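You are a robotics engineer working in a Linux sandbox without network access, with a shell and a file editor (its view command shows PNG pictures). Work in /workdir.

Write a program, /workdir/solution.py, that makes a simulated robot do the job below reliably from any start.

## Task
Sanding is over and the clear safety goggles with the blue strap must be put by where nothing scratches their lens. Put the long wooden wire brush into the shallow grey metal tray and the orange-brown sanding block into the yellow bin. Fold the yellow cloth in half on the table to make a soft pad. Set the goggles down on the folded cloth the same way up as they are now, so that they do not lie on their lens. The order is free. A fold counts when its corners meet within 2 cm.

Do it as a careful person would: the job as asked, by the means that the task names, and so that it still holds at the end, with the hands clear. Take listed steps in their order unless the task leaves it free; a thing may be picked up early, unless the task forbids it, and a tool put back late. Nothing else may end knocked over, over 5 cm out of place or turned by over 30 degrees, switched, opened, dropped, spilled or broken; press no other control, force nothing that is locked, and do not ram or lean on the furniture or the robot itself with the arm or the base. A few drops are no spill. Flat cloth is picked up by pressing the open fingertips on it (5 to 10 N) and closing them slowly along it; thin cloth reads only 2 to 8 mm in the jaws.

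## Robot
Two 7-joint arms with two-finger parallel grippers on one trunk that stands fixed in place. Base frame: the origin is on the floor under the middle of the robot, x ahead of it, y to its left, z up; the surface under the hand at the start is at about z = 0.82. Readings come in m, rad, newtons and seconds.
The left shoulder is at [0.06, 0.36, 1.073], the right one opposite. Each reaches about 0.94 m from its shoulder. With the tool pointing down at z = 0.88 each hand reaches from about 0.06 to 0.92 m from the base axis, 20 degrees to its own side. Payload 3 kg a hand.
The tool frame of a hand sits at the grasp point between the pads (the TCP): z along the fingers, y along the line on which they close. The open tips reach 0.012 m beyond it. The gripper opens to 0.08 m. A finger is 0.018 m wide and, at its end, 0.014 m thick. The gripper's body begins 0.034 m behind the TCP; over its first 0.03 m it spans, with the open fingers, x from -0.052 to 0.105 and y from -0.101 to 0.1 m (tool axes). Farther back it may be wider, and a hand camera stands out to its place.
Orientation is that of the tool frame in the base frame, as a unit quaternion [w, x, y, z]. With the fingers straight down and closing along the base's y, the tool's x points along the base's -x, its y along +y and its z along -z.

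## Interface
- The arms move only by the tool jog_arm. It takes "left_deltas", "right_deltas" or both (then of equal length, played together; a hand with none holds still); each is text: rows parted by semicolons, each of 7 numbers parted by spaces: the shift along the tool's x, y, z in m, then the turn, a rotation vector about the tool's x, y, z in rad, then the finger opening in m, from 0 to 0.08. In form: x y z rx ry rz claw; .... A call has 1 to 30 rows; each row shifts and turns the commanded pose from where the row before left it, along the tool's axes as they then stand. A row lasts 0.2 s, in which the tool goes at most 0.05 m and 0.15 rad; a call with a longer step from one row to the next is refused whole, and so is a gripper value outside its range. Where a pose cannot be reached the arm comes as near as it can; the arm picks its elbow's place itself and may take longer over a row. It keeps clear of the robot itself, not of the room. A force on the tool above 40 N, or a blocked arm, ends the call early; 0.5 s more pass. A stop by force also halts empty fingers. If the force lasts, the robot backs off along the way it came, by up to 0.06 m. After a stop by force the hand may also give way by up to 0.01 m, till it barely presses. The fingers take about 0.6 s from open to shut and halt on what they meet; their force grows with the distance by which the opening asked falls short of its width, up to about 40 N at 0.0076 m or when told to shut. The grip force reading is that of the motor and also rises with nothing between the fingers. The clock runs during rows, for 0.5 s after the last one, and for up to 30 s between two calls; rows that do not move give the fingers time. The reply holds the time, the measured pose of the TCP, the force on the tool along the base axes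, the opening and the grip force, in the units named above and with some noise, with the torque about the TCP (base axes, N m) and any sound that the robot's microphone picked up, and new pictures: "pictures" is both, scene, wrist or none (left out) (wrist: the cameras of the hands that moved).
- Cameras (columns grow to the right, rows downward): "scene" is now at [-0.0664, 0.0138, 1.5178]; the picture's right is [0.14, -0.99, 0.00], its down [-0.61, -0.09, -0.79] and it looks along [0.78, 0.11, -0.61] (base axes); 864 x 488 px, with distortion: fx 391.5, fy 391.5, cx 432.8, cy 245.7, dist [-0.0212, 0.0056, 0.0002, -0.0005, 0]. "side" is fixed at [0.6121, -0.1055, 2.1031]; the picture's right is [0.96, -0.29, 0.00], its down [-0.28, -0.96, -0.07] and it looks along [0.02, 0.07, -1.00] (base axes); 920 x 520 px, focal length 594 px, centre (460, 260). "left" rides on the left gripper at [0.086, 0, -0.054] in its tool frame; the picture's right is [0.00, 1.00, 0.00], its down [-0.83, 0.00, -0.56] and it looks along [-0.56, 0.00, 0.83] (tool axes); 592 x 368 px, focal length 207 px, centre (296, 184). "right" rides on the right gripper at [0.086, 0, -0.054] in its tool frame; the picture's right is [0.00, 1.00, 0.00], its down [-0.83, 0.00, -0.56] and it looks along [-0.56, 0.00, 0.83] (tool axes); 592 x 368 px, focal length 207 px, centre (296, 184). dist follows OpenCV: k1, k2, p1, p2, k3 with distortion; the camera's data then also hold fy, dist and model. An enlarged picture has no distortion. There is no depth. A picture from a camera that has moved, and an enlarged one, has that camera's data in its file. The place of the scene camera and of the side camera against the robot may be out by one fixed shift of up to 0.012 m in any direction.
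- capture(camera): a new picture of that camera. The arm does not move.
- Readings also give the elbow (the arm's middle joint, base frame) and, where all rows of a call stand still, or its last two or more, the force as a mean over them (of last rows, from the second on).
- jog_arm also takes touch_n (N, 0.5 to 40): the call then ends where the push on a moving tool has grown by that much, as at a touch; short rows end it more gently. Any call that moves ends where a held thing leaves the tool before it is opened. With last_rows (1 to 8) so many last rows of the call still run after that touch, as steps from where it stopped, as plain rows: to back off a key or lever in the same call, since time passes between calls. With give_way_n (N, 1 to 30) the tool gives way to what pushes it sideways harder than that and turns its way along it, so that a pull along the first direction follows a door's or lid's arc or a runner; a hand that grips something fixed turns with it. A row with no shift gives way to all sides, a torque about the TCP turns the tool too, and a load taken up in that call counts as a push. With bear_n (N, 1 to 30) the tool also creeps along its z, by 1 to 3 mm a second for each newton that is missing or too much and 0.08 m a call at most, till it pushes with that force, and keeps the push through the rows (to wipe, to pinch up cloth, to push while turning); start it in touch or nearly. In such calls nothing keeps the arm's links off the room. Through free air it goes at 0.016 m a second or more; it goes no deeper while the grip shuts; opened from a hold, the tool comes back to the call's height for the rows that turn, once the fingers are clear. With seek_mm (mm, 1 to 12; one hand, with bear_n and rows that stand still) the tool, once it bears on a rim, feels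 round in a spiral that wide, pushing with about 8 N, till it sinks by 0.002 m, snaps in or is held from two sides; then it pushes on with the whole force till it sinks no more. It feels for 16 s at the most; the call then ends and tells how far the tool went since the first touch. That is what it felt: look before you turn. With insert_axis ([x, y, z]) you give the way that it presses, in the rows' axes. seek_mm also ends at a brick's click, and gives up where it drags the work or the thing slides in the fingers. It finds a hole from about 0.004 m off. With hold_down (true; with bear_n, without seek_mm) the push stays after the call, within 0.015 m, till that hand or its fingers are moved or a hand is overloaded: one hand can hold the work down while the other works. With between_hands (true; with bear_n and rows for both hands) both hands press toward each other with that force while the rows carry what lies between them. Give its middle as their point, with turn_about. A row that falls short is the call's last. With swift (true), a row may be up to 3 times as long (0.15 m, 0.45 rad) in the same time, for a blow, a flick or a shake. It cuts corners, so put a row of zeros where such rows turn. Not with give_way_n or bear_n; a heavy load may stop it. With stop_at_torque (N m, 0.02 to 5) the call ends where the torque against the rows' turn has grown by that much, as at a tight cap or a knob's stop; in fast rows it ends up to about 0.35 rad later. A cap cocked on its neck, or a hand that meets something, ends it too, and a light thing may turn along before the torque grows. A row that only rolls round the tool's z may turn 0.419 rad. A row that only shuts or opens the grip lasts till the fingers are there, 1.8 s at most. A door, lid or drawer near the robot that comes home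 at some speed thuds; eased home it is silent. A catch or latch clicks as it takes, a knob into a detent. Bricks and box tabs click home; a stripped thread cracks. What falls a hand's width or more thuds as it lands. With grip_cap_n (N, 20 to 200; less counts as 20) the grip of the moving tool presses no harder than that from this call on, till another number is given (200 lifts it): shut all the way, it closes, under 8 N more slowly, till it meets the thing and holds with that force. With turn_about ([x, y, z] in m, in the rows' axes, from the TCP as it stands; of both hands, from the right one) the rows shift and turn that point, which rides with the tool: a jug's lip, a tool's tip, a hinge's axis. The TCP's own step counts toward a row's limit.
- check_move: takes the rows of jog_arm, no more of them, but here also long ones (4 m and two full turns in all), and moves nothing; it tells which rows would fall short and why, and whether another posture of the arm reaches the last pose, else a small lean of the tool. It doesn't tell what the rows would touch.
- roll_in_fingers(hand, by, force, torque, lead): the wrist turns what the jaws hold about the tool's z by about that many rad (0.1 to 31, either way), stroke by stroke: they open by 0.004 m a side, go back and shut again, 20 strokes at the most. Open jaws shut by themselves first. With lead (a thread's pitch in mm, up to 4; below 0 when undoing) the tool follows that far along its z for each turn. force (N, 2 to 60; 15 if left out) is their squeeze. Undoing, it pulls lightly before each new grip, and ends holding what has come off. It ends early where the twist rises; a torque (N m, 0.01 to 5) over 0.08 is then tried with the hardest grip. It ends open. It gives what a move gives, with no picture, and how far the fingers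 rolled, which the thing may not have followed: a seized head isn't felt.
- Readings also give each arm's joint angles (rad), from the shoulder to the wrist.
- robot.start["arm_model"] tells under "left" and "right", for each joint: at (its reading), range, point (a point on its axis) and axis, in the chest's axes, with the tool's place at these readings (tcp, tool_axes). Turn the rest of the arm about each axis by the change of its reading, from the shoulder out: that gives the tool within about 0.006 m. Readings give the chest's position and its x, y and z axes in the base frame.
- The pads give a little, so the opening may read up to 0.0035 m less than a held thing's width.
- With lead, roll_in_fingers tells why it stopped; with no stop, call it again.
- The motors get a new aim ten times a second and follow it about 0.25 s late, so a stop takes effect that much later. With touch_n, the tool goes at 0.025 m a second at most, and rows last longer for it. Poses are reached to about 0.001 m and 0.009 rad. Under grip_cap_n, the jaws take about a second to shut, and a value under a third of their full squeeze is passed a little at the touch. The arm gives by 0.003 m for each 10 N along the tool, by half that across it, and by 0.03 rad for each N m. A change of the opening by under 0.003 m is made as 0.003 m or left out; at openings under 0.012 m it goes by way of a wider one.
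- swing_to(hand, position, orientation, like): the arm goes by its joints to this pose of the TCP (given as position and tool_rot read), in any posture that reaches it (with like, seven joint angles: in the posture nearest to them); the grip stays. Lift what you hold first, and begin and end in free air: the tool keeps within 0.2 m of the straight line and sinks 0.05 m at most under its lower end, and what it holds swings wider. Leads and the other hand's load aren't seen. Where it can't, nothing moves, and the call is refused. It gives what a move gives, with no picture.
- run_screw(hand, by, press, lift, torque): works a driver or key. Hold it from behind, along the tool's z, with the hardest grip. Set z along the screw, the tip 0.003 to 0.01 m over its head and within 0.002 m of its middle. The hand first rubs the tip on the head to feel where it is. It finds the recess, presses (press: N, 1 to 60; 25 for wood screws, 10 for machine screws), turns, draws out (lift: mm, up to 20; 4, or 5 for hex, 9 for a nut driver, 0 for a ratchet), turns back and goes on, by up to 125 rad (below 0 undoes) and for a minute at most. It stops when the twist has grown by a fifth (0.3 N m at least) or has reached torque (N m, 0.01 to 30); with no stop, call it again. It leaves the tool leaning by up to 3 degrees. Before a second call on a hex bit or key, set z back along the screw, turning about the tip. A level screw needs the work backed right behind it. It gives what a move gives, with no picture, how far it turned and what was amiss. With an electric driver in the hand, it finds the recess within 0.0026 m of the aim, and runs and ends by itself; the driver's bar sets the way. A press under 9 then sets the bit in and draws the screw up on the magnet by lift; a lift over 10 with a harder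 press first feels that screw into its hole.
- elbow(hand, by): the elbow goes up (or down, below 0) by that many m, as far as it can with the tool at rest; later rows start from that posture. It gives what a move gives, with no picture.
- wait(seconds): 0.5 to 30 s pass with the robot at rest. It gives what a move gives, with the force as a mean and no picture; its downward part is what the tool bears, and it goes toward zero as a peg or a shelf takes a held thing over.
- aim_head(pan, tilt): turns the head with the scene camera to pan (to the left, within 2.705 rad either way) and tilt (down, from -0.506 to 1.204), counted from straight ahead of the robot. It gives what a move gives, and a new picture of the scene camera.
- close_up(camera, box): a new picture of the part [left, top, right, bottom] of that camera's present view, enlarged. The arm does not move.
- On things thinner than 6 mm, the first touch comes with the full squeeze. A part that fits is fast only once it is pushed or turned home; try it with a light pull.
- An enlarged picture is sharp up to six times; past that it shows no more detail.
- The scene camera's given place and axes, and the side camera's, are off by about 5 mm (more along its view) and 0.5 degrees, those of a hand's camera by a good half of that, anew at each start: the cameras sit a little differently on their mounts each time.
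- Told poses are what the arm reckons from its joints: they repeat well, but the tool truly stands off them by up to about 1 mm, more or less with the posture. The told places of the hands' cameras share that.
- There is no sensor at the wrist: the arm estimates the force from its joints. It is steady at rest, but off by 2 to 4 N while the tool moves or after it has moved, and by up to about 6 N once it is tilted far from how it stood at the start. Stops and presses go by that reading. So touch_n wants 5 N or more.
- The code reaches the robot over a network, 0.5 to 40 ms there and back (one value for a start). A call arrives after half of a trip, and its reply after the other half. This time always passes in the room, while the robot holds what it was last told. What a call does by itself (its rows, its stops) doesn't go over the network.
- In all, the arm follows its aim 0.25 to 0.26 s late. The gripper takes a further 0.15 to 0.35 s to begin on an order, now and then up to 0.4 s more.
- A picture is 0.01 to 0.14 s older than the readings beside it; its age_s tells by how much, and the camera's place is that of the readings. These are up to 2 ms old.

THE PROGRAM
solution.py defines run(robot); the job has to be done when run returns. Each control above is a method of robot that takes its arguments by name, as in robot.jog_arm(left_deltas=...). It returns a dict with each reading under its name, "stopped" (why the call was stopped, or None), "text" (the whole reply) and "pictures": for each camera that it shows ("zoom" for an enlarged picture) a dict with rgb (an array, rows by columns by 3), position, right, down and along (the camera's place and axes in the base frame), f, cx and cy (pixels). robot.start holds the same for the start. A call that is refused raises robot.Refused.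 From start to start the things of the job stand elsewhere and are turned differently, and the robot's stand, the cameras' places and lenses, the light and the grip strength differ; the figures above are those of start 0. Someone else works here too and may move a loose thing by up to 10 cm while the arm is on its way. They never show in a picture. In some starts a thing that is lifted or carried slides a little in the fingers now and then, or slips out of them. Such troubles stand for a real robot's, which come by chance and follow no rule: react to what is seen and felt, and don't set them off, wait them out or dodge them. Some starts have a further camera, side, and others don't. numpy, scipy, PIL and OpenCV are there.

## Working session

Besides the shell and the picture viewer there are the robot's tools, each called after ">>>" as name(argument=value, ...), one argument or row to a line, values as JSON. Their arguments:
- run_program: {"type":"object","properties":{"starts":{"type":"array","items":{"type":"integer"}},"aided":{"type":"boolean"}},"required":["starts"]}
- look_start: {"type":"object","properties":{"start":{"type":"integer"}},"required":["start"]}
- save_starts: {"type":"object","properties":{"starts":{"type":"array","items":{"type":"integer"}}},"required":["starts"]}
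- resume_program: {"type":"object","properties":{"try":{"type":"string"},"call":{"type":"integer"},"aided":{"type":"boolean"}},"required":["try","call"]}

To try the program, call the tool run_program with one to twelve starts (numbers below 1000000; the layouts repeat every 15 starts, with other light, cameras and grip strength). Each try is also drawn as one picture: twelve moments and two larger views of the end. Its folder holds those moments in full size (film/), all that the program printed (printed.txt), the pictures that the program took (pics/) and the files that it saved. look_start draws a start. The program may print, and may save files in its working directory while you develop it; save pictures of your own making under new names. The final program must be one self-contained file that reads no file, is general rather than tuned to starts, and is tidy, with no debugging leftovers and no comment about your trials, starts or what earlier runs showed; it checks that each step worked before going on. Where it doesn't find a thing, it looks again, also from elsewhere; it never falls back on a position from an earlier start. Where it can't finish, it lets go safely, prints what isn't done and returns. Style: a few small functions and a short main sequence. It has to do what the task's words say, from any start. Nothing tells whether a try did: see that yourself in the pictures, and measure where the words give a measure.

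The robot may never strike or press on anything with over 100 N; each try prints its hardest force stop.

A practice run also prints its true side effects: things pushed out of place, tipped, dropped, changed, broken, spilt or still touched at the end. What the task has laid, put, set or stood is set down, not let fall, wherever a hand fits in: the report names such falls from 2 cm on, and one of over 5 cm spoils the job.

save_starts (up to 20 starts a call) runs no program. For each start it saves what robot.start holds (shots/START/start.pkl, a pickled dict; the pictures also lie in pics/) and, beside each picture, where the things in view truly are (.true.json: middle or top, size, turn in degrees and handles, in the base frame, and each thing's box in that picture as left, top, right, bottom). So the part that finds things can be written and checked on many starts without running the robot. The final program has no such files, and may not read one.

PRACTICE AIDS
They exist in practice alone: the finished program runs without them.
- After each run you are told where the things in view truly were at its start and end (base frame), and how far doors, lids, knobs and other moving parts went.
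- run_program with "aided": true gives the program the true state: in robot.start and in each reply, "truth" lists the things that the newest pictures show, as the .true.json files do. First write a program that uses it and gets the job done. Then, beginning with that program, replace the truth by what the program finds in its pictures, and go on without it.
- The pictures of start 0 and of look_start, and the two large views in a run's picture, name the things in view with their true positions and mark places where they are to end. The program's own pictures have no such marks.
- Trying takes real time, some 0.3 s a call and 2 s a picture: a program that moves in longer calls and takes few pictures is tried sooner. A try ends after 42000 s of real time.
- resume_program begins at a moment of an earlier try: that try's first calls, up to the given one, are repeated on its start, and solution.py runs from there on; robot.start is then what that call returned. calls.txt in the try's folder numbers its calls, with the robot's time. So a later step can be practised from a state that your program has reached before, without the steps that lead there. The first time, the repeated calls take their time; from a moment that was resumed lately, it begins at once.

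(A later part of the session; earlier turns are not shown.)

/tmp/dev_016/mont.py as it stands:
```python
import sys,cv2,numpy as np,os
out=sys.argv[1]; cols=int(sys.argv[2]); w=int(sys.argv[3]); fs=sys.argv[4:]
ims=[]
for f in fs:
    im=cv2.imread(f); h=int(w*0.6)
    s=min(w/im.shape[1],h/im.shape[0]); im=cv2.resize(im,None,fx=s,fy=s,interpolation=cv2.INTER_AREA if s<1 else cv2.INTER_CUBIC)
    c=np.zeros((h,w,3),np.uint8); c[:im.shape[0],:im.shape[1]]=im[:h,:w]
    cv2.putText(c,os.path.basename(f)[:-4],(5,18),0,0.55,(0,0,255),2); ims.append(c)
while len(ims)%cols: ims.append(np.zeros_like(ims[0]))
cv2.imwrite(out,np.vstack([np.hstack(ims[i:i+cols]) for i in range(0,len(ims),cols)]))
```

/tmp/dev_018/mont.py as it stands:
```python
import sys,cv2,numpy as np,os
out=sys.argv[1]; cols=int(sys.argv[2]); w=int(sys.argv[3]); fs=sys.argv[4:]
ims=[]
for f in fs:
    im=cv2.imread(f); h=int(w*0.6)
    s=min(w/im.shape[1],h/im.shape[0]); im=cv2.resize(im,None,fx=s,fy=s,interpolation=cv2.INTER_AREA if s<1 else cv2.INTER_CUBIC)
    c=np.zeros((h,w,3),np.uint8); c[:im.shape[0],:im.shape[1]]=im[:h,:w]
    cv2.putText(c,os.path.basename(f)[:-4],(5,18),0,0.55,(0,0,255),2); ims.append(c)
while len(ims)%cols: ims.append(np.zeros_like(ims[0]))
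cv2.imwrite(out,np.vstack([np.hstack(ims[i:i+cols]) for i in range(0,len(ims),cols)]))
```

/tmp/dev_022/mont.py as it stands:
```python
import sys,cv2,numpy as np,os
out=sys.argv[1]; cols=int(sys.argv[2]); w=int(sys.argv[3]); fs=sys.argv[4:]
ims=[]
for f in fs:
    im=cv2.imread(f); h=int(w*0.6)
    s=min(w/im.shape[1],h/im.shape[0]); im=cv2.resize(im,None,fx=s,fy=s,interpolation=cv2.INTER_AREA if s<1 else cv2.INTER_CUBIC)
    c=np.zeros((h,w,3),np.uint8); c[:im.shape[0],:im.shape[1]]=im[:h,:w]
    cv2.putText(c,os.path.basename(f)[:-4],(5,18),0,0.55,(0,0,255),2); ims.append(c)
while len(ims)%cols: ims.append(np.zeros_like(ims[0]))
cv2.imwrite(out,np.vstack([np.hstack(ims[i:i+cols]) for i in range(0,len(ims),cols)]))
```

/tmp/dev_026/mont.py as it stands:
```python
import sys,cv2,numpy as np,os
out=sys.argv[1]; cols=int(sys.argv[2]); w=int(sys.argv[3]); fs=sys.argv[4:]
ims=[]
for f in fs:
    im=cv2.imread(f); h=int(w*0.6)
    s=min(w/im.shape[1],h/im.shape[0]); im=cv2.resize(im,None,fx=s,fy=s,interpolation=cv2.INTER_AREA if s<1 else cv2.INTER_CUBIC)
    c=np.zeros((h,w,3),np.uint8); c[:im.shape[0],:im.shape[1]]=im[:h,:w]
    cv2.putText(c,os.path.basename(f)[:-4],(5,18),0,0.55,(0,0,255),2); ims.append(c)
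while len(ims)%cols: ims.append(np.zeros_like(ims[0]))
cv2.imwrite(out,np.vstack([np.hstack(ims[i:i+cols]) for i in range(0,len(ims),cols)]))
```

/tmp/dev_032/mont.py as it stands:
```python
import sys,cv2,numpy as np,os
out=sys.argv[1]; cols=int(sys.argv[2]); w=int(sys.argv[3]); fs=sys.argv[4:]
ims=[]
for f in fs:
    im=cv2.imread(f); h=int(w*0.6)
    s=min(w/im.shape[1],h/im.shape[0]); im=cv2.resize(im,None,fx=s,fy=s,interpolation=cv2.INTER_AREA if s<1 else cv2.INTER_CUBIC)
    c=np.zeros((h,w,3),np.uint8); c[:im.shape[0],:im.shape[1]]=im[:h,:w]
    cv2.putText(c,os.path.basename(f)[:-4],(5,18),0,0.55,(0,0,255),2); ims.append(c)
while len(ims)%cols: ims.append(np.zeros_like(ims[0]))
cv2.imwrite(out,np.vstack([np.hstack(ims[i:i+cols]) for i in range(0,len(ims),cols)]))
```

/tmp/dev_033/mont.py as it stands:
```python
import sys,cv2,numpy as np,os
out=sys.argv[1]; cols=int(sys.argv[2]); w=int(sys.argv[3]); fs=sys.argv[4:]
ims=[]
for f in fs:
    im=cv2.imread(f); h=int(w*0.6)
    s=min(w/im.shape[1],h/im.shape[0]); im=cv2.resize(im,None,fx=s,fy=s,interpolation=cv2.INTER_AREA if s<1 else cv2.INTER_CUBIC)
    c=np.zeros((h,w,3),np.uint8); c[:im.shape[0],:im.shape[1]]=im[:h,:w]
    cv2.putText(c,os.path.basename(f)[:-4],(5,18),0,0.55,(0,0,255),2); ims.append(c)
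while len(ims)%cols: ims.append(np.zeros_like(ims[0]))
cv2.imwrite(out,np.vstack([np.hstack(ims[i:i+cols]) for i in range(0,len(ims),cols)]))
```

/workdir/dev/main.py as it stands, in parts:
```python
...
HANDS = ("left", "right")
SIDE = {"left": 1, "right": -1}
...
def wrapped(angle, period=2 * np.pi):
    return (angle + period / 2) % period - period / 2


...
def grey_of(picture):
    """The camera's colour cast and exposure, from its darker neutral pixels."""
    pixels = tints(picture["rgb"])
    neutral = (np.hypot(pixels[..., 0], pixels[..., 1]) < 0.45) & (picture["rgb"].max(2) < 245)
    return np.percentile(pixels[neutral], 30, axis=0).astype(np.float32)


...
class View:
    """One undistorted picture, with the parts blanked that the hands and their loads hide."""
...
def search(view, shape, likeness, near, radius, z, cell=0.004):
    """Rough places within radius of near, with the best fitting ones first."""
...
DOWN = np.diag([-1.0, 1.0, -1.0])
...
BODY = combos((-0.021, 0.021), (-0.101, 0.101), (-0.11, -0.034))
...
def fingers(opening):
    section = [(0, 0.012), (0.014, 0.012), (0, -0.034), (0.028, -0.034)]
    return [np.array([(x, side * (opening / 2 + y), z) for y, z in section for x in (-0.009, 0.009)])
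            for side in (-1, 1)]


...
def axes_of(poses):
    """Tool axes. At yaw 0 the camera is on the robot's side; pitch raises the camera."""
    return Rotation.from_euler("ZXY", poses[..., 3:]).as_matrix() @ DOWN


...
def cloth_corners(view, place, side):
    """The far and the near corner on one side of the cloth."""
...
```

>>> run_program(
  starts=[227,228,229,230,231,232,233,234,235,236,237,240],
)

```text
start 227: the program ran to its end; ended at 170 s after 78 calls; force stops 0; side effects: none; picture: runs/033_start227/film.png
truly, at the start (base frame, m): wire brush middle [0.834, 0.076, 0.839], turned -35.0 degrees; silver plug tray top [0.527, -0.4, 0.824], turned 90.0 degrees; sanding block middle [0.744, -0.091, 0.837], turned 70.0 degrees; parts bin middle [0.756, -0.341, 0.87], turned -137.0 degrees; polishing cloth middle [0.499, -0.068, 0.821], its own corners [[0.632, -0.205, 0.821], [0.636, 0.056, 0.821], [0.373, 0.063, 0.821], [0.369, -0.198, 0.821]], 100% lying open; body repair table top top [0.61, -0.3, 0.82], turned 90.0 degrees; safety goggles middle [0.538, 0.246, 0.857], turned -113.0 degrees; plug tray middle [0.527, -0.4, 0.837], turned 90.0 degrees; wheel weight middle [0.697, -0.286, 0.827], turned -125.0 degrees
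truly, at the end (base frame, m): wire brush middle [0.532, -0.407, 0.843], turned -91.0 degrees; silver plug tray top [0.527, -0.4, 0.824], turned 90.0 degrees; sanding block middle [0.745, -0.336, 0.846], turned 41.0 degrees; parts bin middle [0.756, -0.341, 0.87], turned -137.0 degrees; polishing cloth middle [0.548, -0.071, 0.822], its own corners [[0.488, -0.205, 0.821], [0.487, 0.055, 0.821], [0.489, 0.057, 0.822], [0.49, -0.201, 0.823]], 56% lying open; body repair table top top [0.61, -0.3, 0.82], turned 90.0 degrees; safety goggles middle [0.55, -0.069, 0.86], turned 1.0 degrees; plug tray middle [0.527, -0.4, 0.837], turned 90.0 degrees
All done.

start 228: the program ran to its end; ended at 286 s after 126 calls; force stops 0; side effects: none; picture: runs/033_start228/film.png
truly, at the start (base frame, m): wire brush middle [0.829, 0.208, 0.839], turned 75.0 degrees; silver plug tray top [0.5, -0.275, 0.824], turned 90.0 degrees; sanding block middle [0.871, -0.073, 0.837], turned 163.0 degrees; parts bin middle [0.784, -0.283, 0.87], turned -79.0 degrees; polishing cloth middle [0.549, 0.081, 0.821], its own corners [[0.682, -0.055, 0.821], [0.686, 0.205, 0.821], [0.423, 0.212, 0.821], [0.419, -0.048, 0.821]], 100% lying open; body repair table top top [0.66, -0.15, 0.82], turned 90.0 degrees; safety goggles middle [0.533, 0.397, 0.857], turned 134.0 degrees; plug tray middle [0.5, -0.275, 0.837], turned 90.0 degrees; wheel weight middle [0.69, -0.254, 0.827], turned -69.0 degrees
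truly, at the end (base frame, m): wire brush middle [0.501, -0.274, 0.843], turned 66.0 degrees; silver plug tray top [0.5, -0.275, 0.824], turned 90.0 degrees; sanding block middle [0.775, -0.287, 0.846], turned -79.0 degrees; parts bin middle [0.784, -0.283, 0.87], turned -79.0 degrees; polishing cloth middle [0.599, 0.078, 0.822], its own corners [[0.532, -0.053, 0.821], [0.545, 0.207, 0.821], [0.544, 0.207, 0.823], [0.537, -0.051, 0.823]], 56% lying open; body repair table top top [0.66, -0.15, 0.82], turned 90.0 degrees; safety goggles middle [0.602, 0.077, 0.86], turned -1.0 degrees; plug tray middle [0.5, -0.275, 0.837], turned 90.0 degrees
truly, parts that move: diagnostic station print button slides from 0 (shut) to 5 (open) mm: -0 at the start, -0 to -0 on the way, -0 at the end
brush: it slipped out of the jaws
brush: it slipped out of the jaws
All done.

start 229: the program ran to its end; ended at 204 s after 92 calls; force stops 0; side effects: none; picture: runs/033_start229/film.png
truly, at the start (base frame, m): wire brush middle [0.853, 0.219, 0.839], turned 27.0 degrees; silver plug tray top [0.617, -0.25, 0.824], turned 90.0 degrees; sanding block middle [0.762, 0.037, 0.837], turned 141.0 degrees; parts bin middle [0.828, -0.401, 0.87], turned -20.0 degrees; polishing cloth middle [0.549, 0.082, 0.821], its own corners [[0.682, -0.055, 0.821], [0.686, 0.206, 0.821], [0.423, 0.213, 0.821], [0.419, -0.048, 0.821]], 100% lying open; body repair table top top [0.66, -0.15, 0.82], turned 90.0 degrees; safety goggles middle [0.459, 0.414, 0.857], turned -143.0 degrees; plug tray middle [0.617, -0.25, 0.837], turned 90.0 degrees; wheel weight middle [0.771, -0.423, 0.827], turned -32.0 degrees
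truly, at the end (base frame, m): wire brush middle [0.614, -0.246, 0.843], turned -66.0 degrees; silver plug tray top [0.617, -0.25, 0.824], turned 90.0 degrees; sanding block middle [0.822, -0.406, 0.845], turned 157.0 degrees; parts bin middle [0.828, -0.401, 0.87], turned -20.0 degrees; polishing cloth middle [0.599, 0.08, 0.822], its own corners [[0.531, -0.051, 0.821], [0.544, 0.209, 0.821], [0.543, 0.208, 0.822], [0.538, -0.05, 0.823]], 56% lying open; body repair table top top [0.66, -0.15, 0.82], turned 90.0 degrees; safety goggles middle [0.602, 0.079, 0.859], turned -4.0 degrees; plug tray middle [0.617, -0.25, 0.837], turned 90.0 degrees
All done.

start 230: the program ran to its end; ended at 277 s after 122 calls; force stops 0; side effects: none; picture: runs/033_start230/film.png
truly, at the start (base frame, m): wire brush middle [0.814, 0.205, 0.839], turned 26.0 degrees; silver plug tray top [0.57, -0.25, 0.824], turned 90.0 degrees; sanding block middle [0.775, 0.046, 0.837], turned -51.0 degrees; parts bin middle [0.766, -0.483, 0.87], turned -84.0 degrees; polishing cloth middle [0.549, 0.082, 0.821], its own corners [[0.682, -0.055, 0.821], [0.686, 0.206, 0.821], [0.423, 0.213, 0.821], [0.419, -0.048, 0.821]], 100% lying open; body repair table top top [0.66, -0.15, 0.82], turned 90.0 degrees; safety goggles middle [0.455, 0.379, 0.857], turned 147.0 degrees; plug tray middle [0.57, -0.25, 0.837], turned 90.0 degrees
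truly, at the end (base frame, m): wire brush middle [0.574, -0.252, 0.843], turned -66.0 degrees; silver plug tray top [0.57, -0.25, 0.824], turned 90.0 degrees; sanding block middle [0.745, -0.485, 0.847], turned 97.0 degrees; parts bin middle [0.766, -0.483, 0.87], turned -84.0 degrees; polishing cloth middle [0.592, 0.073, 0.822], its own corners [[0.516, -0.053, 0.821], [0.547, 0.205, 0.821], [0.546, 0.206, 0.823], [0.522, -0.051, 0.823]], 56% lying open; body repair table top top [0.66, -0.15, 0.82], turned 90.0 degrees; safety goggles middle [0.594, 0.078, 0.86], turned -8.0 degrees; plug tray middle [0.57, -0.25, 0.837], turned 90.0 degrees
brush: it slipped out of the jaws
goggles: it slipped out of the jaws
All done.

start 231: the program ran to its end; ended at 175 s after 76 calls; force stops 0; side effects: none; picture: runs/033_start231/film.png
truly, at the start (base frame, m): wire brush middle [0.933, 0.143, 0.839], turned -175.0 degrees; silver plug tray top [0.596, -0.3, 0.824], turned 90.0 degrees; sanding block middle [0.813, 0.016, 0.837], turned -146.0 degrees; parts bin middle [0.827, -0.309, 0.87], turned 41.0 degrees; polishing cloth middle [0.599, 0.031, 0.821], its own corners [[0.732, -0.105, 0.821], [0.736, 0.155, 0.821], [0.473, 0.162, 0.821], [0.469, -0.098, 0.821]], 100% lying open; body repair table top top [0.71, -0.2, 0.82], turned 90.0 degrees; safety goggles middle [0.51, 0.365, 0.857], turned 17.0 degrees; plug tray middle [0.596, -0.3, 0.837], turned 90.0 degrees; wheel weight middle [0.852, -0.337, 0.827], turned 42.0 degrees; wheel weight middle [0.819, -0.369, 0.827], turned 29.0 degrees; wheel weight middle [0.884, -0.366, 0.827], turned 53.0 degrees
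truly, at the end (base frame, m): wire brush middle [0.596, -0.301, 0.843], turned 90.0 degrees; silver plug tray top [0.596, -0.3, 0.824], turned 90.0 degrees; sanding block middle [0.83, -0.329, 0.846], turned -140.0 degrees; parts bin middle [0.827, -0.309, 0.87], turned 41.0 degrees; polishing cloth middle [0.649, 0.029, 0.822], its own corners [[0.584, -0.103, 0.821], [0.592, 0.158, 0.821], [0.591, 0.157, 0.822], [0.59, -0.101, 0.823]], 56% lying open; body repair table top top [0.71, -0.2, 0.82], turned 90.0 degrees; safety goggles middle [0.647, 0.027, 0.86], turned 2.0 degrees; plug tray middle [0.596, -0.3, 0.837], turned 90.0 degrees
All done.

start 232: the program ran to its end; ended at 209 s after 92 calls; force stops 0; side effects: none; picture: runs/033_start232/film.png
truly, at the start (base frame, m): wire brush middle [0.742, 0.141, 0.839], turned -73.0 degrees; silver plug tray top [0.45, -0.246, 0.824], turned 90.0 degrees; sanding block middle [0.618, -0.112, 0.837], turned 77.0 degrees; parts bin middle [0.829, -0.351, 0.87], turned 69.0 degrees; polishing cloth middle [0.499, 0.131, 0.821], its own corners [[0.632, -0.005, 0.821], [0.636, 0.255, 0.821], [0.373, 0.262, 0.821], [0.369, 0.002, 0.821]], 100% lying open; body repair table top top [0.61, -0.1, 0.82], turned 90.0 degrees; safety goggles middle [0.503, 0.469, 0.857], turned -156.0 degrees; plug tray middle [0.45, -0.246, 0.837], turned 90.0 degrees
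truly, at the end (base frame, m): wire brush middle [0.445, -0.246, 0.838], turned -114.0 degrees; silver plug tray top [0.449, -0.246, 0.824], turned 90.0 degrees; sanding block middle [0.835, -0.353, 0.845], turned 68.0 degrees; parts bin middle [0.829, -0.351, 0.87], turned 69.0 degrees; polishing cloth middle [0.548, 0.13, 0.822], its own corners [[0.482, -0.001, 0.821], [0.492, 0.259, 0.821], [0.492, 0.258, 0.823], [0.487, 0.0, 0.823]], 56% lying open; body repair table top top [0.61, -0.1, 0.82], turned 90.0 degrees; safety goggles middle [0.546, 0.129, 0.859], turned -4.0 degrees; plug tray middle [0.449, -0.246, 0.837], turned 90.0 degrees
brush: it slipped out of the jaws
All done.

start 233: the program ran to its end; ended at 211 s after 92 calls; force stops 0; side effects: none; picture: runs/033_start233/film.png
truly, at the start (base frame, m): wire brush middle [0.737, 0.155, 0.839], turned -39.0 degrees; silver plug tray top [0.581, -0.2, 0.824], turned 90.0 degrees; sanding block middle [0.743, -0.036, 0.837], turned -134.0 degrees; parts bin middle [0.784, -0.284, 0.87], turned -177.0 degrees; polishing cloth middle [0.499, 0.132, 0.821], its own corners [[0.632, -0.005, 0.821], [0.636, 0.256, 0.821], [0.373, 0.263, 0.821], [0.369, 0.002, 0.821]], 100% lying open; body repair table top top [0.61, -0.1, 0.82], turned 90.0 degrees; safety goggles middle [0.595, 0.431, 0.857], turned -178.0 degrees; plug tray middle [0.581, -0.2, 0.837], turned 90.0 degrees; wheel weight middle [0.774, -0.204, 0.827], turned -165.0 degrees; wheel weight middle [0.782, -0.246, 0.827], turned -176.0 degrees; wheel weight middle [0.825, -0.195, 0.827], turned -166.0 degrees; wheel weight middle [0.828, -0.241, 0.827], turned 172.0 degrees
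truly, at the end (base frame, m): wire brush middle [0.584, -0.203, 0.843], turned -114.0 degrees; silver plug tray top [0.581, -0.2, 0.824], turned 90.0 degrees; sanding block middle [0.78, -0.278, 0.845], turned -176.0 degrees; parts bin middle [0.784, -0.284, 0.87], turned -177.0 degrees; polishing cloth middle [0.553, 0.131, 0.822], its own corners [[0.488, 0.0, 0.821], [0.499, 0.261, 0.821], [0.497, 0.258, 0.822], [0.492, 0.001, 0.823]], 58% lying open; body repair table top top [0.61, -0.1, 0.82], turned 90.0 degrees; safety goggles middle [0.559, 0.13, 0.859], turned 0.0 degrees; plug tray middle [0.581, -0.2, 0.837], turned 90.0 degrees
fold: the cloth's corners do not meet
fold: the cloth's corners do not meet
fold: the cloth's corners do not meet
fold: the cloth's corners do not meet
fold: the cloth's corners do not meet
fold: the cloth's corners do not meet
Not done: folding the cloth (the cloth's corners do not meet)

start 234: the program ran to its end; ended at 184 s after 80 calls; force stops 0; side effects: none; picture: runs/033_start234/film.png
truly, at the start (base frame, m): wire brush middle [0.825, 0.185, 0.839], turned -8.0 degrees; silver plug tray top [0.571, -0.25, 0.824], turned 90.0 degrees; sanding block middle [0.789, 0.005, 0.837], turned 106.0 degrees; parts bin middle [0.796, -0.286, 0.87], turned -7.0 degrees; polishing cloth middle [0.499, 0.082, 0.821], its own corners [[0.632, -0.055, 0.821], [0.636, 0.206, 0.821], [0.373, 0.213, 0.821], [0.369, -0.048, 0.821]], 100% lying open; body repair table top top [0.61, -0.15, 0.82], turned 90.0 degrees; safety goggles middle [0.582, 0.337, 0.857], turned 168.0 degrees; plug tray middle [0.571, -0.25, 0.837], turned 90.0 degrees; felt pad middle [0.8, 0.48, 0.84], turned -180.0 degrees
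truly, at the end (base frame, m): wire brush middle [0.574, -0.259, 0.843], turned -66.0 degrees; silver plug tray top [0.571, -0.25, 0.824], turned 90.0 degrees; sanding block middle [0.797, -0.296, 0.846], turned -7.0 degrees; parts bin middle [0.796, -0.286, 0.87], turned -7.0 degrees; polishing cloth middle [0.547, 0.08, 0.822], its own corners [[0.485, -0.054, 0.821], [0.486, 0.207, 0.821], [0.485, 0.206, 0.822], [0.494, -0.052, 0.823]], 57% lying open; body repair table top top [0.61, -0.15, 0.82], turned 90.0 degrees; safety goggles middle [0.55, 0.08, 0.86], turned 1.0 degrees; plug tray middle [0.571, -0.25, 0.837], turned 90.0 degrees
All done.

start 235: the program ran to its end; ended at 232 s after 103 calls; force stops 0; side effects: none; picture: runs/033_start235/film.png
truly, at the start (base frame, m): wire brush middle [0.708, 0.034, 0.839], turned 92.0 degrees; silver plug tray top [0.45, -0.234, 0.824], turned 90.0 degrees; sanding block middle [0.656, -0.23, 0.837], turned 134.0 degrees; parts bin middle [0.826, -0.421, 0.87], turned -3.0 degrees; polishing cloth middle [0.499, 0.131, 0.821], its own corners [[0.632, -0.005, 0.821], [0.636, 0.255, 0.821], [0.373, 0.262, 0.821], [0.369, 0.002, 0.821]], 100% lying open; body repair table top top [0.61, -0.1, 0.82], turned 90.0 degrees; safety goggles middle [0.52, 0.484, 0.857], turned -177.0 degrees; plug tray middle [0.45, -0.234, 0.837], turned 90.0 degrees
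truly, at the end (base frame, m): wire brush middle [0.448, -0.237, 0.843], turned 66.0 degrees; silver plug tray top [0.45, -0.234, 0.824], turned 90.0 degrees; sanding block middle [0.829, -0.432, 0.846], turned 175.0 degrees; parts bin middle [0.826, -0.421, 0.87], turned -3.0 degrees; polishing cloth middle [0.55, 0.128, 0.822], its own corners [[0.487, -0.005, 0.821], [0.492, 0.256, 0.821], [0.491, 0.254, 0.822], [0.491, -0.003, 0.823]], 54% lying open; body repair table top top [0.61, -0.1, 0.82], turned 90.0 degrees; safety goggles middle [0.555, 0.127, 0.859], turned -1.0 degrees; plug tray middle [0.45, -0.234, 0.837], turned 90.0 degrees
brush: the hand met something on its way down to the brush
All done.

start 236: the program ran to its end; ended at 301 s after 123 calls; force stops 0; side effects: none; picture: runs/033_start236/film.png
truly, at the start (base frame, m): wire brush middle [0.891, 0.019, 0.839], turned -163.0 degrees; silver plug tray top [0.686, -0.4, 0.824], turned 90.0 degrees; sanding block middle [0.926, -0.196, 0.837], turned -177.0 degrees; parts bin middle [0.898, -0.417, 0.87], turned 92.0 degrees; polishing cloth middle [0.599, -0.069, 0.821], its own corners [[0.732, -0.205, 0.821], [0.736, 0.055, 0.821], [0.473, 0.062, 0.821], [0.469, -0.198, 0.821]], 100% lying open; body repair table top top [0.71, -0.3, 0.82], turned 90.0 degrees; safety goggles middle [0.64, 0.264, 0.857], turned -12.0 degrees; plug tray middle [0.686, -0.4, 0.837], turned 90.0 degrees
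truly, at the end (base frame, m): wire brush middle [0.686, -0.401, 0.838], turned 115.0 degrees; silver plug tray top [0.686, -0.4, 0.824], turned 90.0 degrees; sanding block middle [0.919, -0.414, 0.847], turned 93.0 degrees; parts bin middle [0.898, -0.417, 0.87], turned 92.0 degrees; polishing cloth middle [0.649, -0.069, 0.822], its own corners [[0.584, -0.201, 0.821], [0.592, 0.059, 0.821], [0.591, 0.058, 0.822], [0.589, -0.199, 0.823]], 56% lying open; body repair table top top [0.71, -0.3, 0.82], turned 90.0 degrees; safety goggles middle [0.653, -0.068, 0.859], turned -178.0 degrees
block: it slipped out of the jaws
block: it slipped out of the jaws
brush: it slipped out of the jaws
All done.

start 237: the program ran to its end; ended at 311 s after 144 calls; force stops 0; side effects: none; picture: runs/033_start237/film.png
truly, at the start (base frame, m): wire brush middle [0.869, 0.199, 0.839], turned 98.0 degrees; silver plug tray top [0.5, -0.2, 0.824], turned 90.0 degrees; sanding block middle [0.774, 0.001, 0.837], turned -120.0 degrees; parts bin middle [0.731, -0.334, 0.87], turned -114.0 degrees; polishing cloth middle [0.499, 0.131, 0.821], its own corners [[0.632, -0.005, 0.821], [0.636, 0.255, 0.821], [0.373, 0.262, 0.821], [0.369, 0.002, 0.821]], 100% lying open; body repair table top top [0.61, -0.1, 0.82], turned 90.0 degrees; safety goggles middle [0.518, 0.402, 0.857], turned 141.0 degrees; plug tray middle [0.5, -0.2, 0.837], turned 90.0 degrees; wheel weight middle [0.67, -0.257, 0.827], turned -103.0 degrees; wheel weight middle [0.655, -0.307, 0.827], turned -101.0 degrees; wheel weight middle [0.712, -0.276, 0.827], turned -125.0 degrees
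truly, at the end (base frame, m): wire brush middle [0.5, -0.214, 0.838], turned 65.0 degrees; silver plug tray top [0.5, -0.2, 0.824], turned 90.0 degrees; sanding block middle [0.724, -0.329, 0.846], turned -111.0 degrees; parts bin middle [0.731, -0.334, 0.87], turned -114.0 degrees; polishing cloth middle [0.551, 0.135, 0.822], its own corners [[0.496, -0.002, 0.821], [0.487, 0.258, 0.821], [0.487, 0.26, 0.823], [0.5, 0.003, 0.823]], 55% lying open; body repair table top top [0.61, -0.1, 0.82], turned 90.0 degrees; safety goggles middle [0.555, 0.135, 0.86], turned 2.0 degrees; plug tray middle [0.5, -0.2, 0.837], turned 90.0 degrees; wheel weight middle [0.655, -0.307, 0.827], turned -101.0 degrees; wheel weight middle [0.67, -0.257, 0.827], turned -103.0 degrees
brush: it slipped out of the jaws
fold: the pinch was uneven
fold: the pinch was uneven
fold: the pinch was uneven
put_away: the cloth is not folded
put_away: the cloth is not folded
put_away: the cloth is not folded
fold: the pinch was uneven
All done.

start 240: the program ran to its end; ended at 174 s after 77 calls; force stops 0; side effects: none; picture: runs/033_start240/film.png
truly, at the start (base frame, m): wire brush middle [0.852, 0.223, 0.839], turned 51.0 degrees; silver plug tray top [0.644, -0.3, 0.824], turned 90.0 degrees; sanding block middle [0.88, -0.091, 0.837], turned -30.0 degrees; parts bin middle [0.896, -0.365, 0.87], turned -157.0 degrees; polishing cloth middle [0.599, 0.031, 0.821], its own corners [[0.732, -0.105, 0.821], [0.736, 0.155, 0.821], [0.473, 0.162, 0.821], [0.469, -0.098, 0.821]], 100% lying open; body repair table top top [0.71, -0.2, 0.82], turned 90.0 degrees; safety goggles middle [0.609, 0.33, 0.857], turned 111.0 degrees; plug tray middle [0.644,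 -0.3, 0.837], turned 90.0 degrees
truly, at the end (base frame, m): wire brush middle [0.65, -0.299, 0.843], turned -90.0 degrees; silver plug tray top [0.644, -0.3, 0.824], turned 90.0 degrees; sanding block middle [0.89, -0.342, 0.847], turned 21.0 degrees; parts bin middle [0.896, -0.365, 0.87], turned -157.0 degrees; polishing cloth middle [0.65, 0.032, 0.822], its own corners [[0.586, -0.101, 0.821], [0.594, 0.16, 0.821], [0.593, 0.16, 0.823], [0.591, -0.098, 0.823]], 58% lying open; body repair table top top [0.71, -0.2, 0.82], turned 90.0 degrees; safety goggles middle [0.652, 0.029, 0.86], turned -1.0 degrees; plug tray middle [0.644, -0.3, 0.837], turned 90.0 degrees
All done.
```

```bash
cd /workdir; cmp solution.py /tmp/solution_033.py && echo same; cut -c1-110 runs/033_start233/calls.txt | sed -n 35,80p; ls runs/033_start233/pics | grep png | tr '\n' ' '; echo; cut -c1-90 runs/033_start237/calls.txt | grep -n capture | sed -n 12,60p
```

```text
same
35 93.7 s capture
36 100.0 s jog_arm
37 100.0 s capture
38 100.0 s capture
39 107.4 s jog_arm
40 107.4 s capture
41 107.5 s capture
42 108.9 s jog_arm
43 112.6 s jog_arm
44 114.2 s jog_arm
45 116.9 s jog_arm
46 117.0 s capture
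47 117.0 s capture
48 121.2 s jog_arm
49 122.2 s jog_arm
50 127.7 s jog_arm
51 127.7 s capture
52 127.8 s capture
53 132.4 s jog_arm
54 133.3 s jog_arm
55 138.9 s jog_arm
56 138.9 s capture
57 139.0 s capture
58 143.6 s jog_arm
59 144.5 s jog_arm
60 150.1 s jog_arm
61 150.1 s capture
62 150.2 s capture
63 154.8 s jog_arm
64 155.7 s jog_arm
65 161.6 s jog_arm
66 161.7 s capture
67 161.7 s capture
68 163.5 s jog_arm
69 165.2 s jog_arm
70 165.3 s capture
71 165.4 s capture
72 170.1 s jog_arm
73 173.5 s jog_arm
74 173.5 s capture
75 175.5 s jog_arm
76 180.7 s jog_arm
77 183.4 s jog_arm
78 185.8 s jog_arm
79 191.7 s jog_arm
80 191.8 s capture
000_left.png 000_right.png 000_scene.png 000_side.png 002_left.png 003_right.png 007_right.png 016_right.png 025_right.png 029_left.png 038_left.png 039_right.png 047_left.png 050_left.png 051_right.png 054_left.png 055_right.png 061_left.png 062_right.png 068_left.png 069_right.png 074_left.png 075_right.png 080_left.png 081_right.png 086_left.png 087_right.png 090_left.png 091_right.png 095_left.png 103_left.png 104_right.png 110_left.png 113_left.png 114_right.png 115_left.png 116_right.png 
49:49 120.4 s capture
51:51 125.3 s capture
52:52 125.3 s capture
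54:54 132.8 s capture
55:55 132.9 s capture
64:64 152.4 s capture
65:65 152.4 s capture
67:67 160.0 s capture
68:68 160.0 s capture
77:77 179.8 s capture
78:78 179.8 s capture
80:80 187.6 s capture
81:81 187.6 s capture
91:91 209.5 s capture
92:92 209.5 s capture
93:93 213.5 s capture
94:94 213.5 s capture
96:96 221.0 s capture
97:97 221.1 s capture
106:106 240.5 s capture
107:107 240.5 s capture
109:109 247.8 s capture
110:110 247.8 s capture
115:115 258.1 s capture
116:116 258.1 s capture
120:120 268.7 s capture
121:121 268.7 s capture
124:124 272.2 s capture
125:125 272.2 s capture
128:128 279.1 s capture
134:134 295.6 s capture
135:135 295.8 s capture
141:141 304.6 s capture
143:143 311.0 s capture
144:144 311.0 s capture
```

View /workdir/runs/033_start233/film.png

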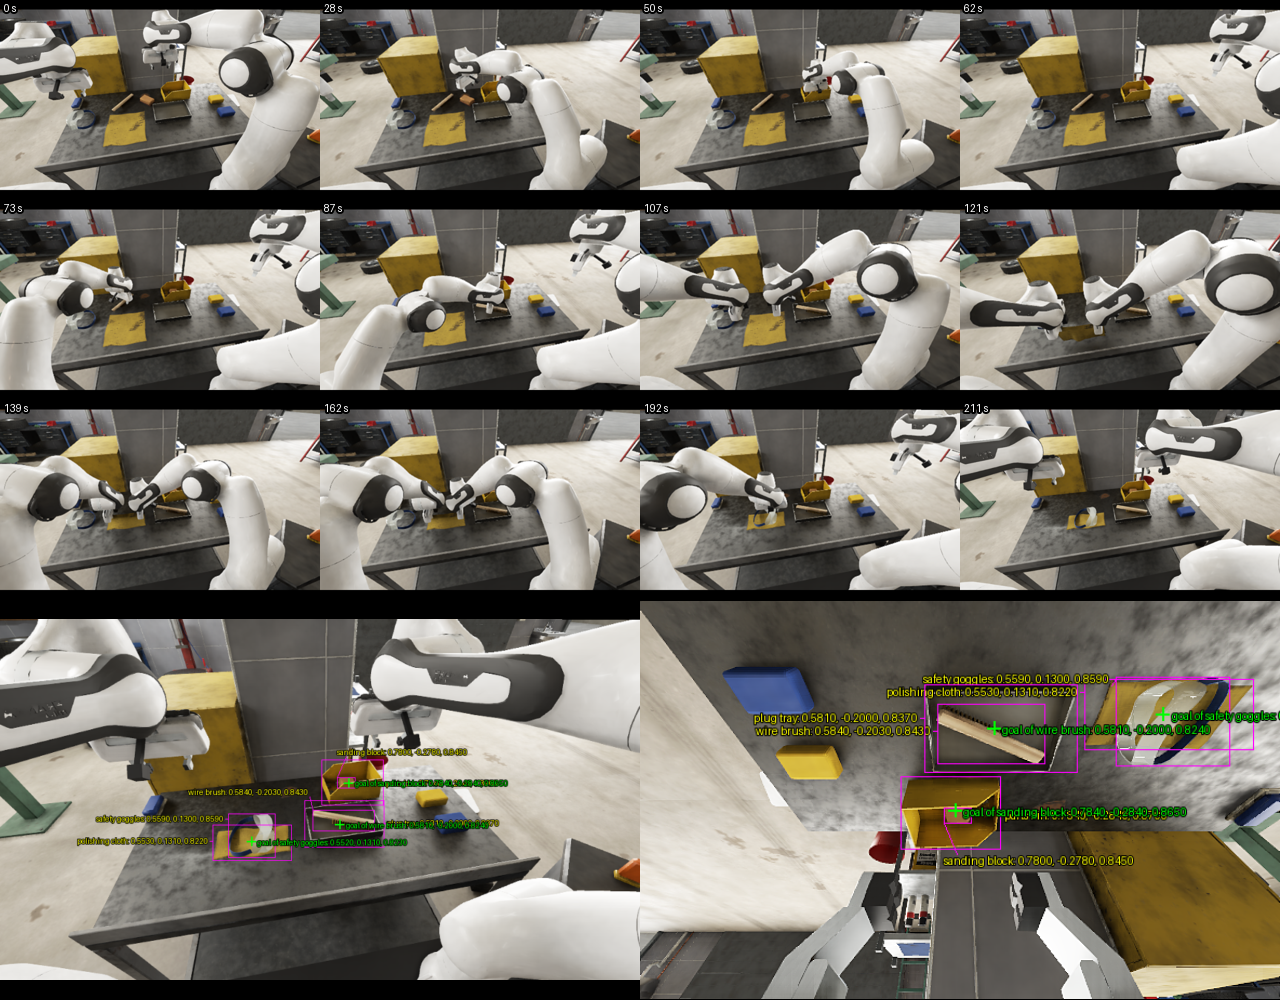

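```bash
cd /workdir; P=runs/033_start233/pics; python3 dev/mont.py /tmp/m233.png 2 592 $P/068_left.png $P/069_right.png $P/086_left.png $P/087_right.png $P/090_left.png $P/091_right.png; cat $P/086_left.json; cat dev/t_fold.py | head -60; ls runs/033_start237/pics | grep png | tr '\n' ' '
```

```text
{"position": [0.6038, 0.3169, 0.8999], "right": [0.9991, -0.0425, -0.0009], "down": [-0.0347, -0.8294, 0.5576], "along": [-0.0245, -0.557, -0.8302], "f": 206.9, "cx": 296.0, "cy": 184.0, "age_s": 0.038}import sys; sys.path.insert(0,'/workdir/dev')
from t_plan import *
for s in range(15):
    b=mk(s); o=[]
    for gone in (True,False):
        P=dict(b.places)
        if gone: b.places['block']=b.places['bin'].copy(); b.places['brush']=b.places['tray'].copy()
        c=b.places['cloth']; mid={h:placed([0,.13*SIDE[h],0],[*c[:2],wrapped(c[2],np.pi/2)])[:2] for h in HANDS}
        poses,lay=plan_fold(b,mid); paths=along(poses,lay); fine={h:spaced([paths[h]],0.005)[0] for h in HANDS}
        o.append(f"inset {[round(np.linalg.norm(poses[h][:2]-mid[h])*1000) for h in HANDS]} shift {(lay[0,0]+.11)*1000:.0f} tilt {lay[2,2]:.1f} reach {max(stretch(h,paths[h]).max() for h in HANDS):.3f} between {max(rises(h,fine[h],hand_points(0.005),b.maps([0.008])).max() for h in HANDS)*1000:.0f}")
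        b.places=P
    print(s,' | '.join(o))
000_left.png 000_right.png 000_scene.png 000_side.png 002_left.png 003_right.png 007_right.png 015_right.png 024_right.png 028_left.png 042_left.png 043_right.png 047_left.png 056_left.png 057_right.png 064_left.png 067_left.png 068_right.png 071_left.png 072_right.png 083_left.png 084_right.png 086_left.png 087_right.png 098_left.png 099_right.png 102_left.png 103_right.png 114_left.png 115_right.png 116_left.png 118_right.png 120_left.png 121_right.png 132_left.png 133_right.png 135_left.png 136_right.png 142_left.png 143_right.png 148_left.png 149_right.png 152_left.png 153_right.png 156_left.png 163_left.png 164_right.png 171_left.png 173_left.png 174_right.png 
```

View /tmp/m233.png

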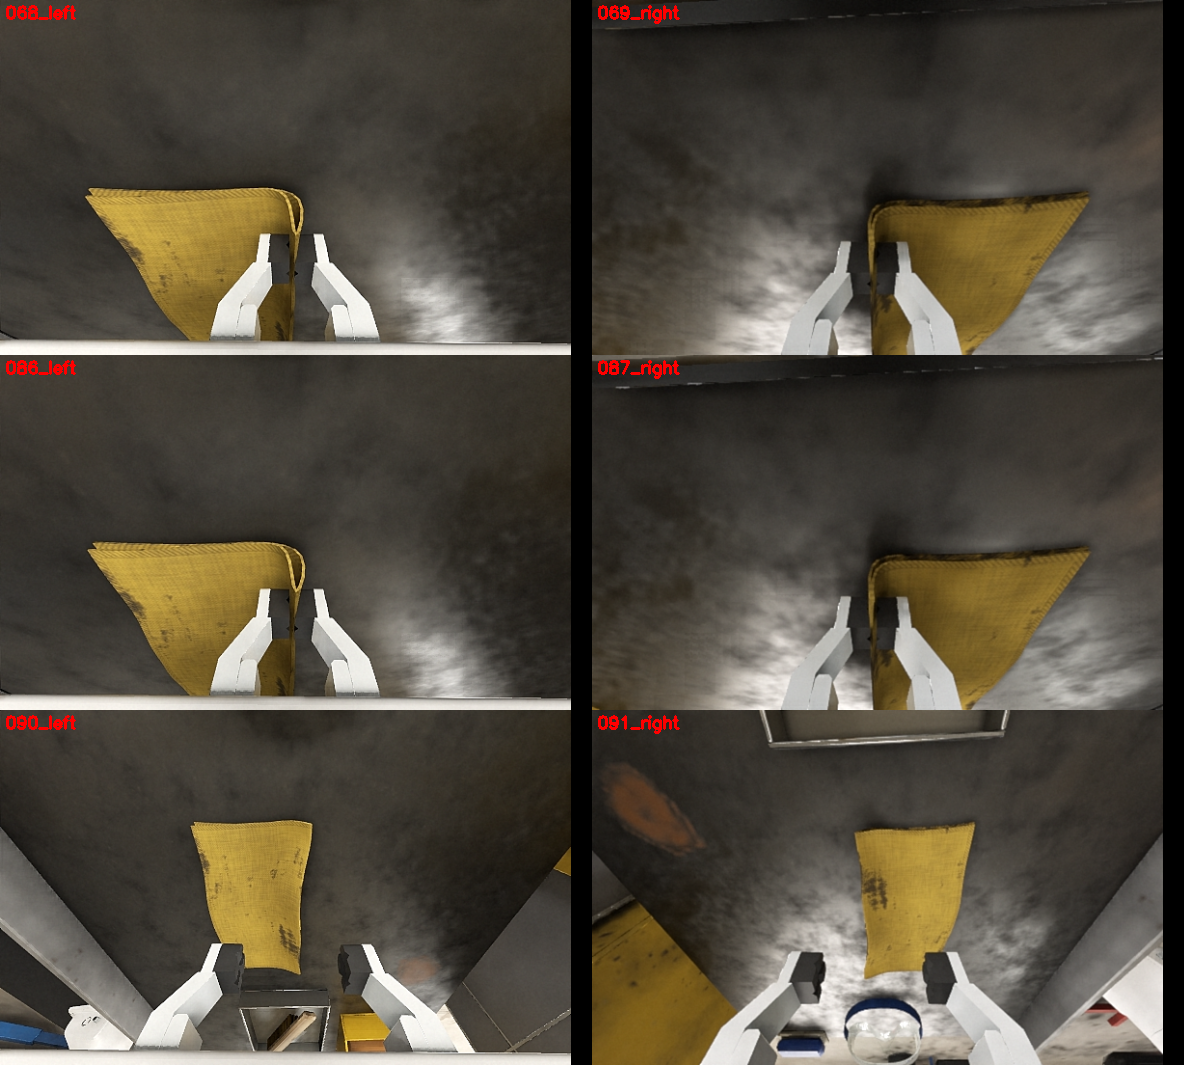

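```bash
cd /workdir; cat > dev/t_buckle.py <<'EOF'
"""recompute the cloth corner measures from a run's saved hand pictures (pose from the camera data)"""
import sys,glob,json,re; sys.path.insert(0,'/workdir/dev')
from main import *
from PIL import Image
def load(f):
    d=json.load(open(f[:-3]+'json')); d['rgb']=np.array(Image.open(f).convert('RGB')); return d
C=np.array([[0,1,0],[-0.83,0,-0.56],[-0.56,0,0.83]]); C=C/np.linalg.norm(C,axis=1,keepdims=True)
def pose_of(p):
    A=np.array([p['right'],p['down'],p['along']]).T@C
    turn=Rotation.from_matrix(A)*Rotation.from_matrix(DOWN)
    return np.r_[np.array(p['position'])-A@[0.086,0,-0.054],turn.as_euler('ZXY')]
def pics(run):
    grey={h:grey_of(load(f'{run}/pics/000_{h}.png')) for h in HANDS}
    for f in sorted(glob.glob(run+'/pics/*_left.png')+glob.glob(run+'/pics/*_right.png')):
        h=re.search(r'_(left|right)\.png',f)[1]; p=load(f); pose=pose_of(p)
        yield f,h,p,pose,grey[h]
def view(p,pose,grey,w):
    return View(p,grey,[pose[:3]+part@axes_of(pose).T for part in [BODY]+fingers(w)])
if __name__=='__main__':
  for run in sys.argv[1:]:
    out=[];place=None;pin={}
    for f,h,p,pose,grey in pics(run):
        if abs(abs(wrapped(pose[3]))-np.pi/2)>0.25 or pose[2]>0.85: continue
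        kind='pinch' if pose[2]<0.839 else 'laid'
        if kind=='pinch': pin[h]=pose
        place=np.r_[pin[h][:2]+[0,-SIDE[h]*0.105],0]
        c=cloth_corners(view(p,pose,grey,0.005),place,SIDE[h]); a=SIDE[h]*(c-pose[:2])@axes_of(pose)[:2,1]*1000
        out.append(f"{f.split('/')[-1][:5]} {kind[0]} {a[0]:.0f}/{a[1]:.0f}={a.sum()+(110 if kind=='laid' else 0):.0f}")
    print(run.split('/')[-1],' | '.join(out))
EOF
python3 dev/t_buckle.py runs/033_* runs/032_*
```

```text
033_start227 062_l p 94/-100=-6 | 063_r p 116/-107=9 | 069_l l -5/-101=4 | 070_r l -11/-109=-10
033_start228 118_l p 106/-106=0 | 119_r p 102/-100=2 | 124_l l -0/-112=-2 | 125_r l -6/-103=0
033_start229 060_l p 101/-104=-3 | 061_r p 108/-108=-0 | 067_l l 3/-104=9 | 068_r l -7/-111=-7 | 073_l l 10/-106=14 | 074_r l -7/-111=-8 | 079_l l 6/-108=8 | 080_r l -7/-112=-9 | 085_l l 5/-108=7 | 086_r l 1/-113=-2
033_start230 096_l p 99/-102=-3 | 097_r p 97/-91=6 | 102_l l 0/-107=3 | 103_r l -0/-96=14
033_start231 060_l p 105/-110=-6 | 061_r p 109/-103=5 | 066_l l 5/-114=1 | 067_r l -9/-107=-7
033_start232 078_l p 100/-106=-5 | 079_r p 101/-98=2 | 085_l l 3/-110=3 | 086_r l -10/-105=-5
033_start233 061_l p 104/-100=4 | 062_r p 111/-102=9 | 068_l l 5/-100=15 | 069_r l -2/-103=5 | 074_l l 4/-102=13 | 075_r l -1/-104=5 | 080_l l 5/-100=14 | 081_r l -1/-104=5 | 086_l l 4/-100=14 | 087_r l -3/-104=3
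033_start234 064_l p 96/-102=-6 | 065_r p 103/-100=3 | 070_l l -3/-108=-0 | 071_r l -6/-101=3
033_start235 072_l p 100/-102=-1 | 073_r p 97/-92=5 | 078_l l 4/-103=12 | 079_r l -4/-96=11 | 084_l l -0/-101=9 | 085_r l 2/-95=17 | 090_l l 1/-102=10 | 091_r l -6/-96=8 | 096_l l 5/-104=11 | 097_r l 2/-95=17
033_start236 117_l p 102/-103=-0 | 118_r p 105/-98=6 | 123_l l 0/-106=4 | 124_r l -5/-104=0
033_start237 142_l p 99/-100=-1 | 143_r p 106/-99=7 | 148_l l -6/-112=-7 | 149_r l -8/-102=0
033_start240 059_l p 104/-108=-3 | 060_r p 113/-107=5 | 066_l l 4/-110=4 | 067_r l -4/-109=-3
032_start15 157_l p 101/-111=-10 | 158_r p 102/-97=5 | 162_l l -7/-113=-10 | 163_r l -12/-98=1
032_start216 060_l p 107/-109=-2 | 061_r p 100/-94=6 | 067_l l -0/-110=-0 | 068_r l -2/-101=7
032_start221 077_l p 111/-117=-6 | 078_r p 113/-109=4 | 083_l l -7/-119=-16 | 084_r l -9/-110=-9
032_start223 114_l p 94/-99=-6 | 115_r p 101/-99=3 | 120_l l -3/-105=1 | 121_r l 1/-102=8
032_start224 059_l p 107/-106=1 | 060_r p 106/-101=6 | 066_l l -2/-114=-6 | 067_r l -8/-105=-3
032_start225 084_l p 97/-99=-3 | 085_r p 107/-97=11 | 090_l l 2/-104=8 | 091_r l -5/-100=5
032_start226 059_l p 102/-105=-3 | 060_r p 103/-97=6 | 067_l l 1/-109=1 | 068_r l -7/-102=2
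032_start30 144_l p 108/-112=-3 | 145_r p 116/-104=11 | 150_l l -5/-117=-12 | 151_r l -5/-107=-2
032_start32 078_l p 98/-102=-3 | 079_r p 105/-98=6 | 084_l l 6/-101=14 | 085_r l -4/-102=4 | 090_l l 6/-99=17 | 091_r l -6/-103=1 | 096_l l 6/-100=17 | 097_r l -7/-104=-0 | 102_l l 5/-99=16 | 103_r l -6/-104=-0
032_start69 105_l p 105/-102=3 | 106_r p 42/-91=-49 | 122_l p 103/-105=-2 | 123_r p 39/-92=-53 | 139_l p 104/-103=1 | 140_r p 27/-90=-62 | 223_l p 104/-103=1 | 224_r p 92/-87=5 | 228_l l 3/-108=4 | 229_r l -6/-92=12 | 233_l l -0/-110=-1 | 234_r l -6/-92=13 | 239_l l -5/-111=-5 | 240_r l -6/-91=14 | 244_l l -1/-111=-1 | 245_r l -5/-91=14
```

```bash
cd /workdir; P=runs/033_start237/pics; python3 dev/mont.py /tmp/m237.png 2 592 $P/071_left.png $P/072_right.png $P/083_left.png $P/084_right.png $P/086_left.png $P/087_right.png $P/098_left.png $P/099_right.png
```

```text
(no output)
```

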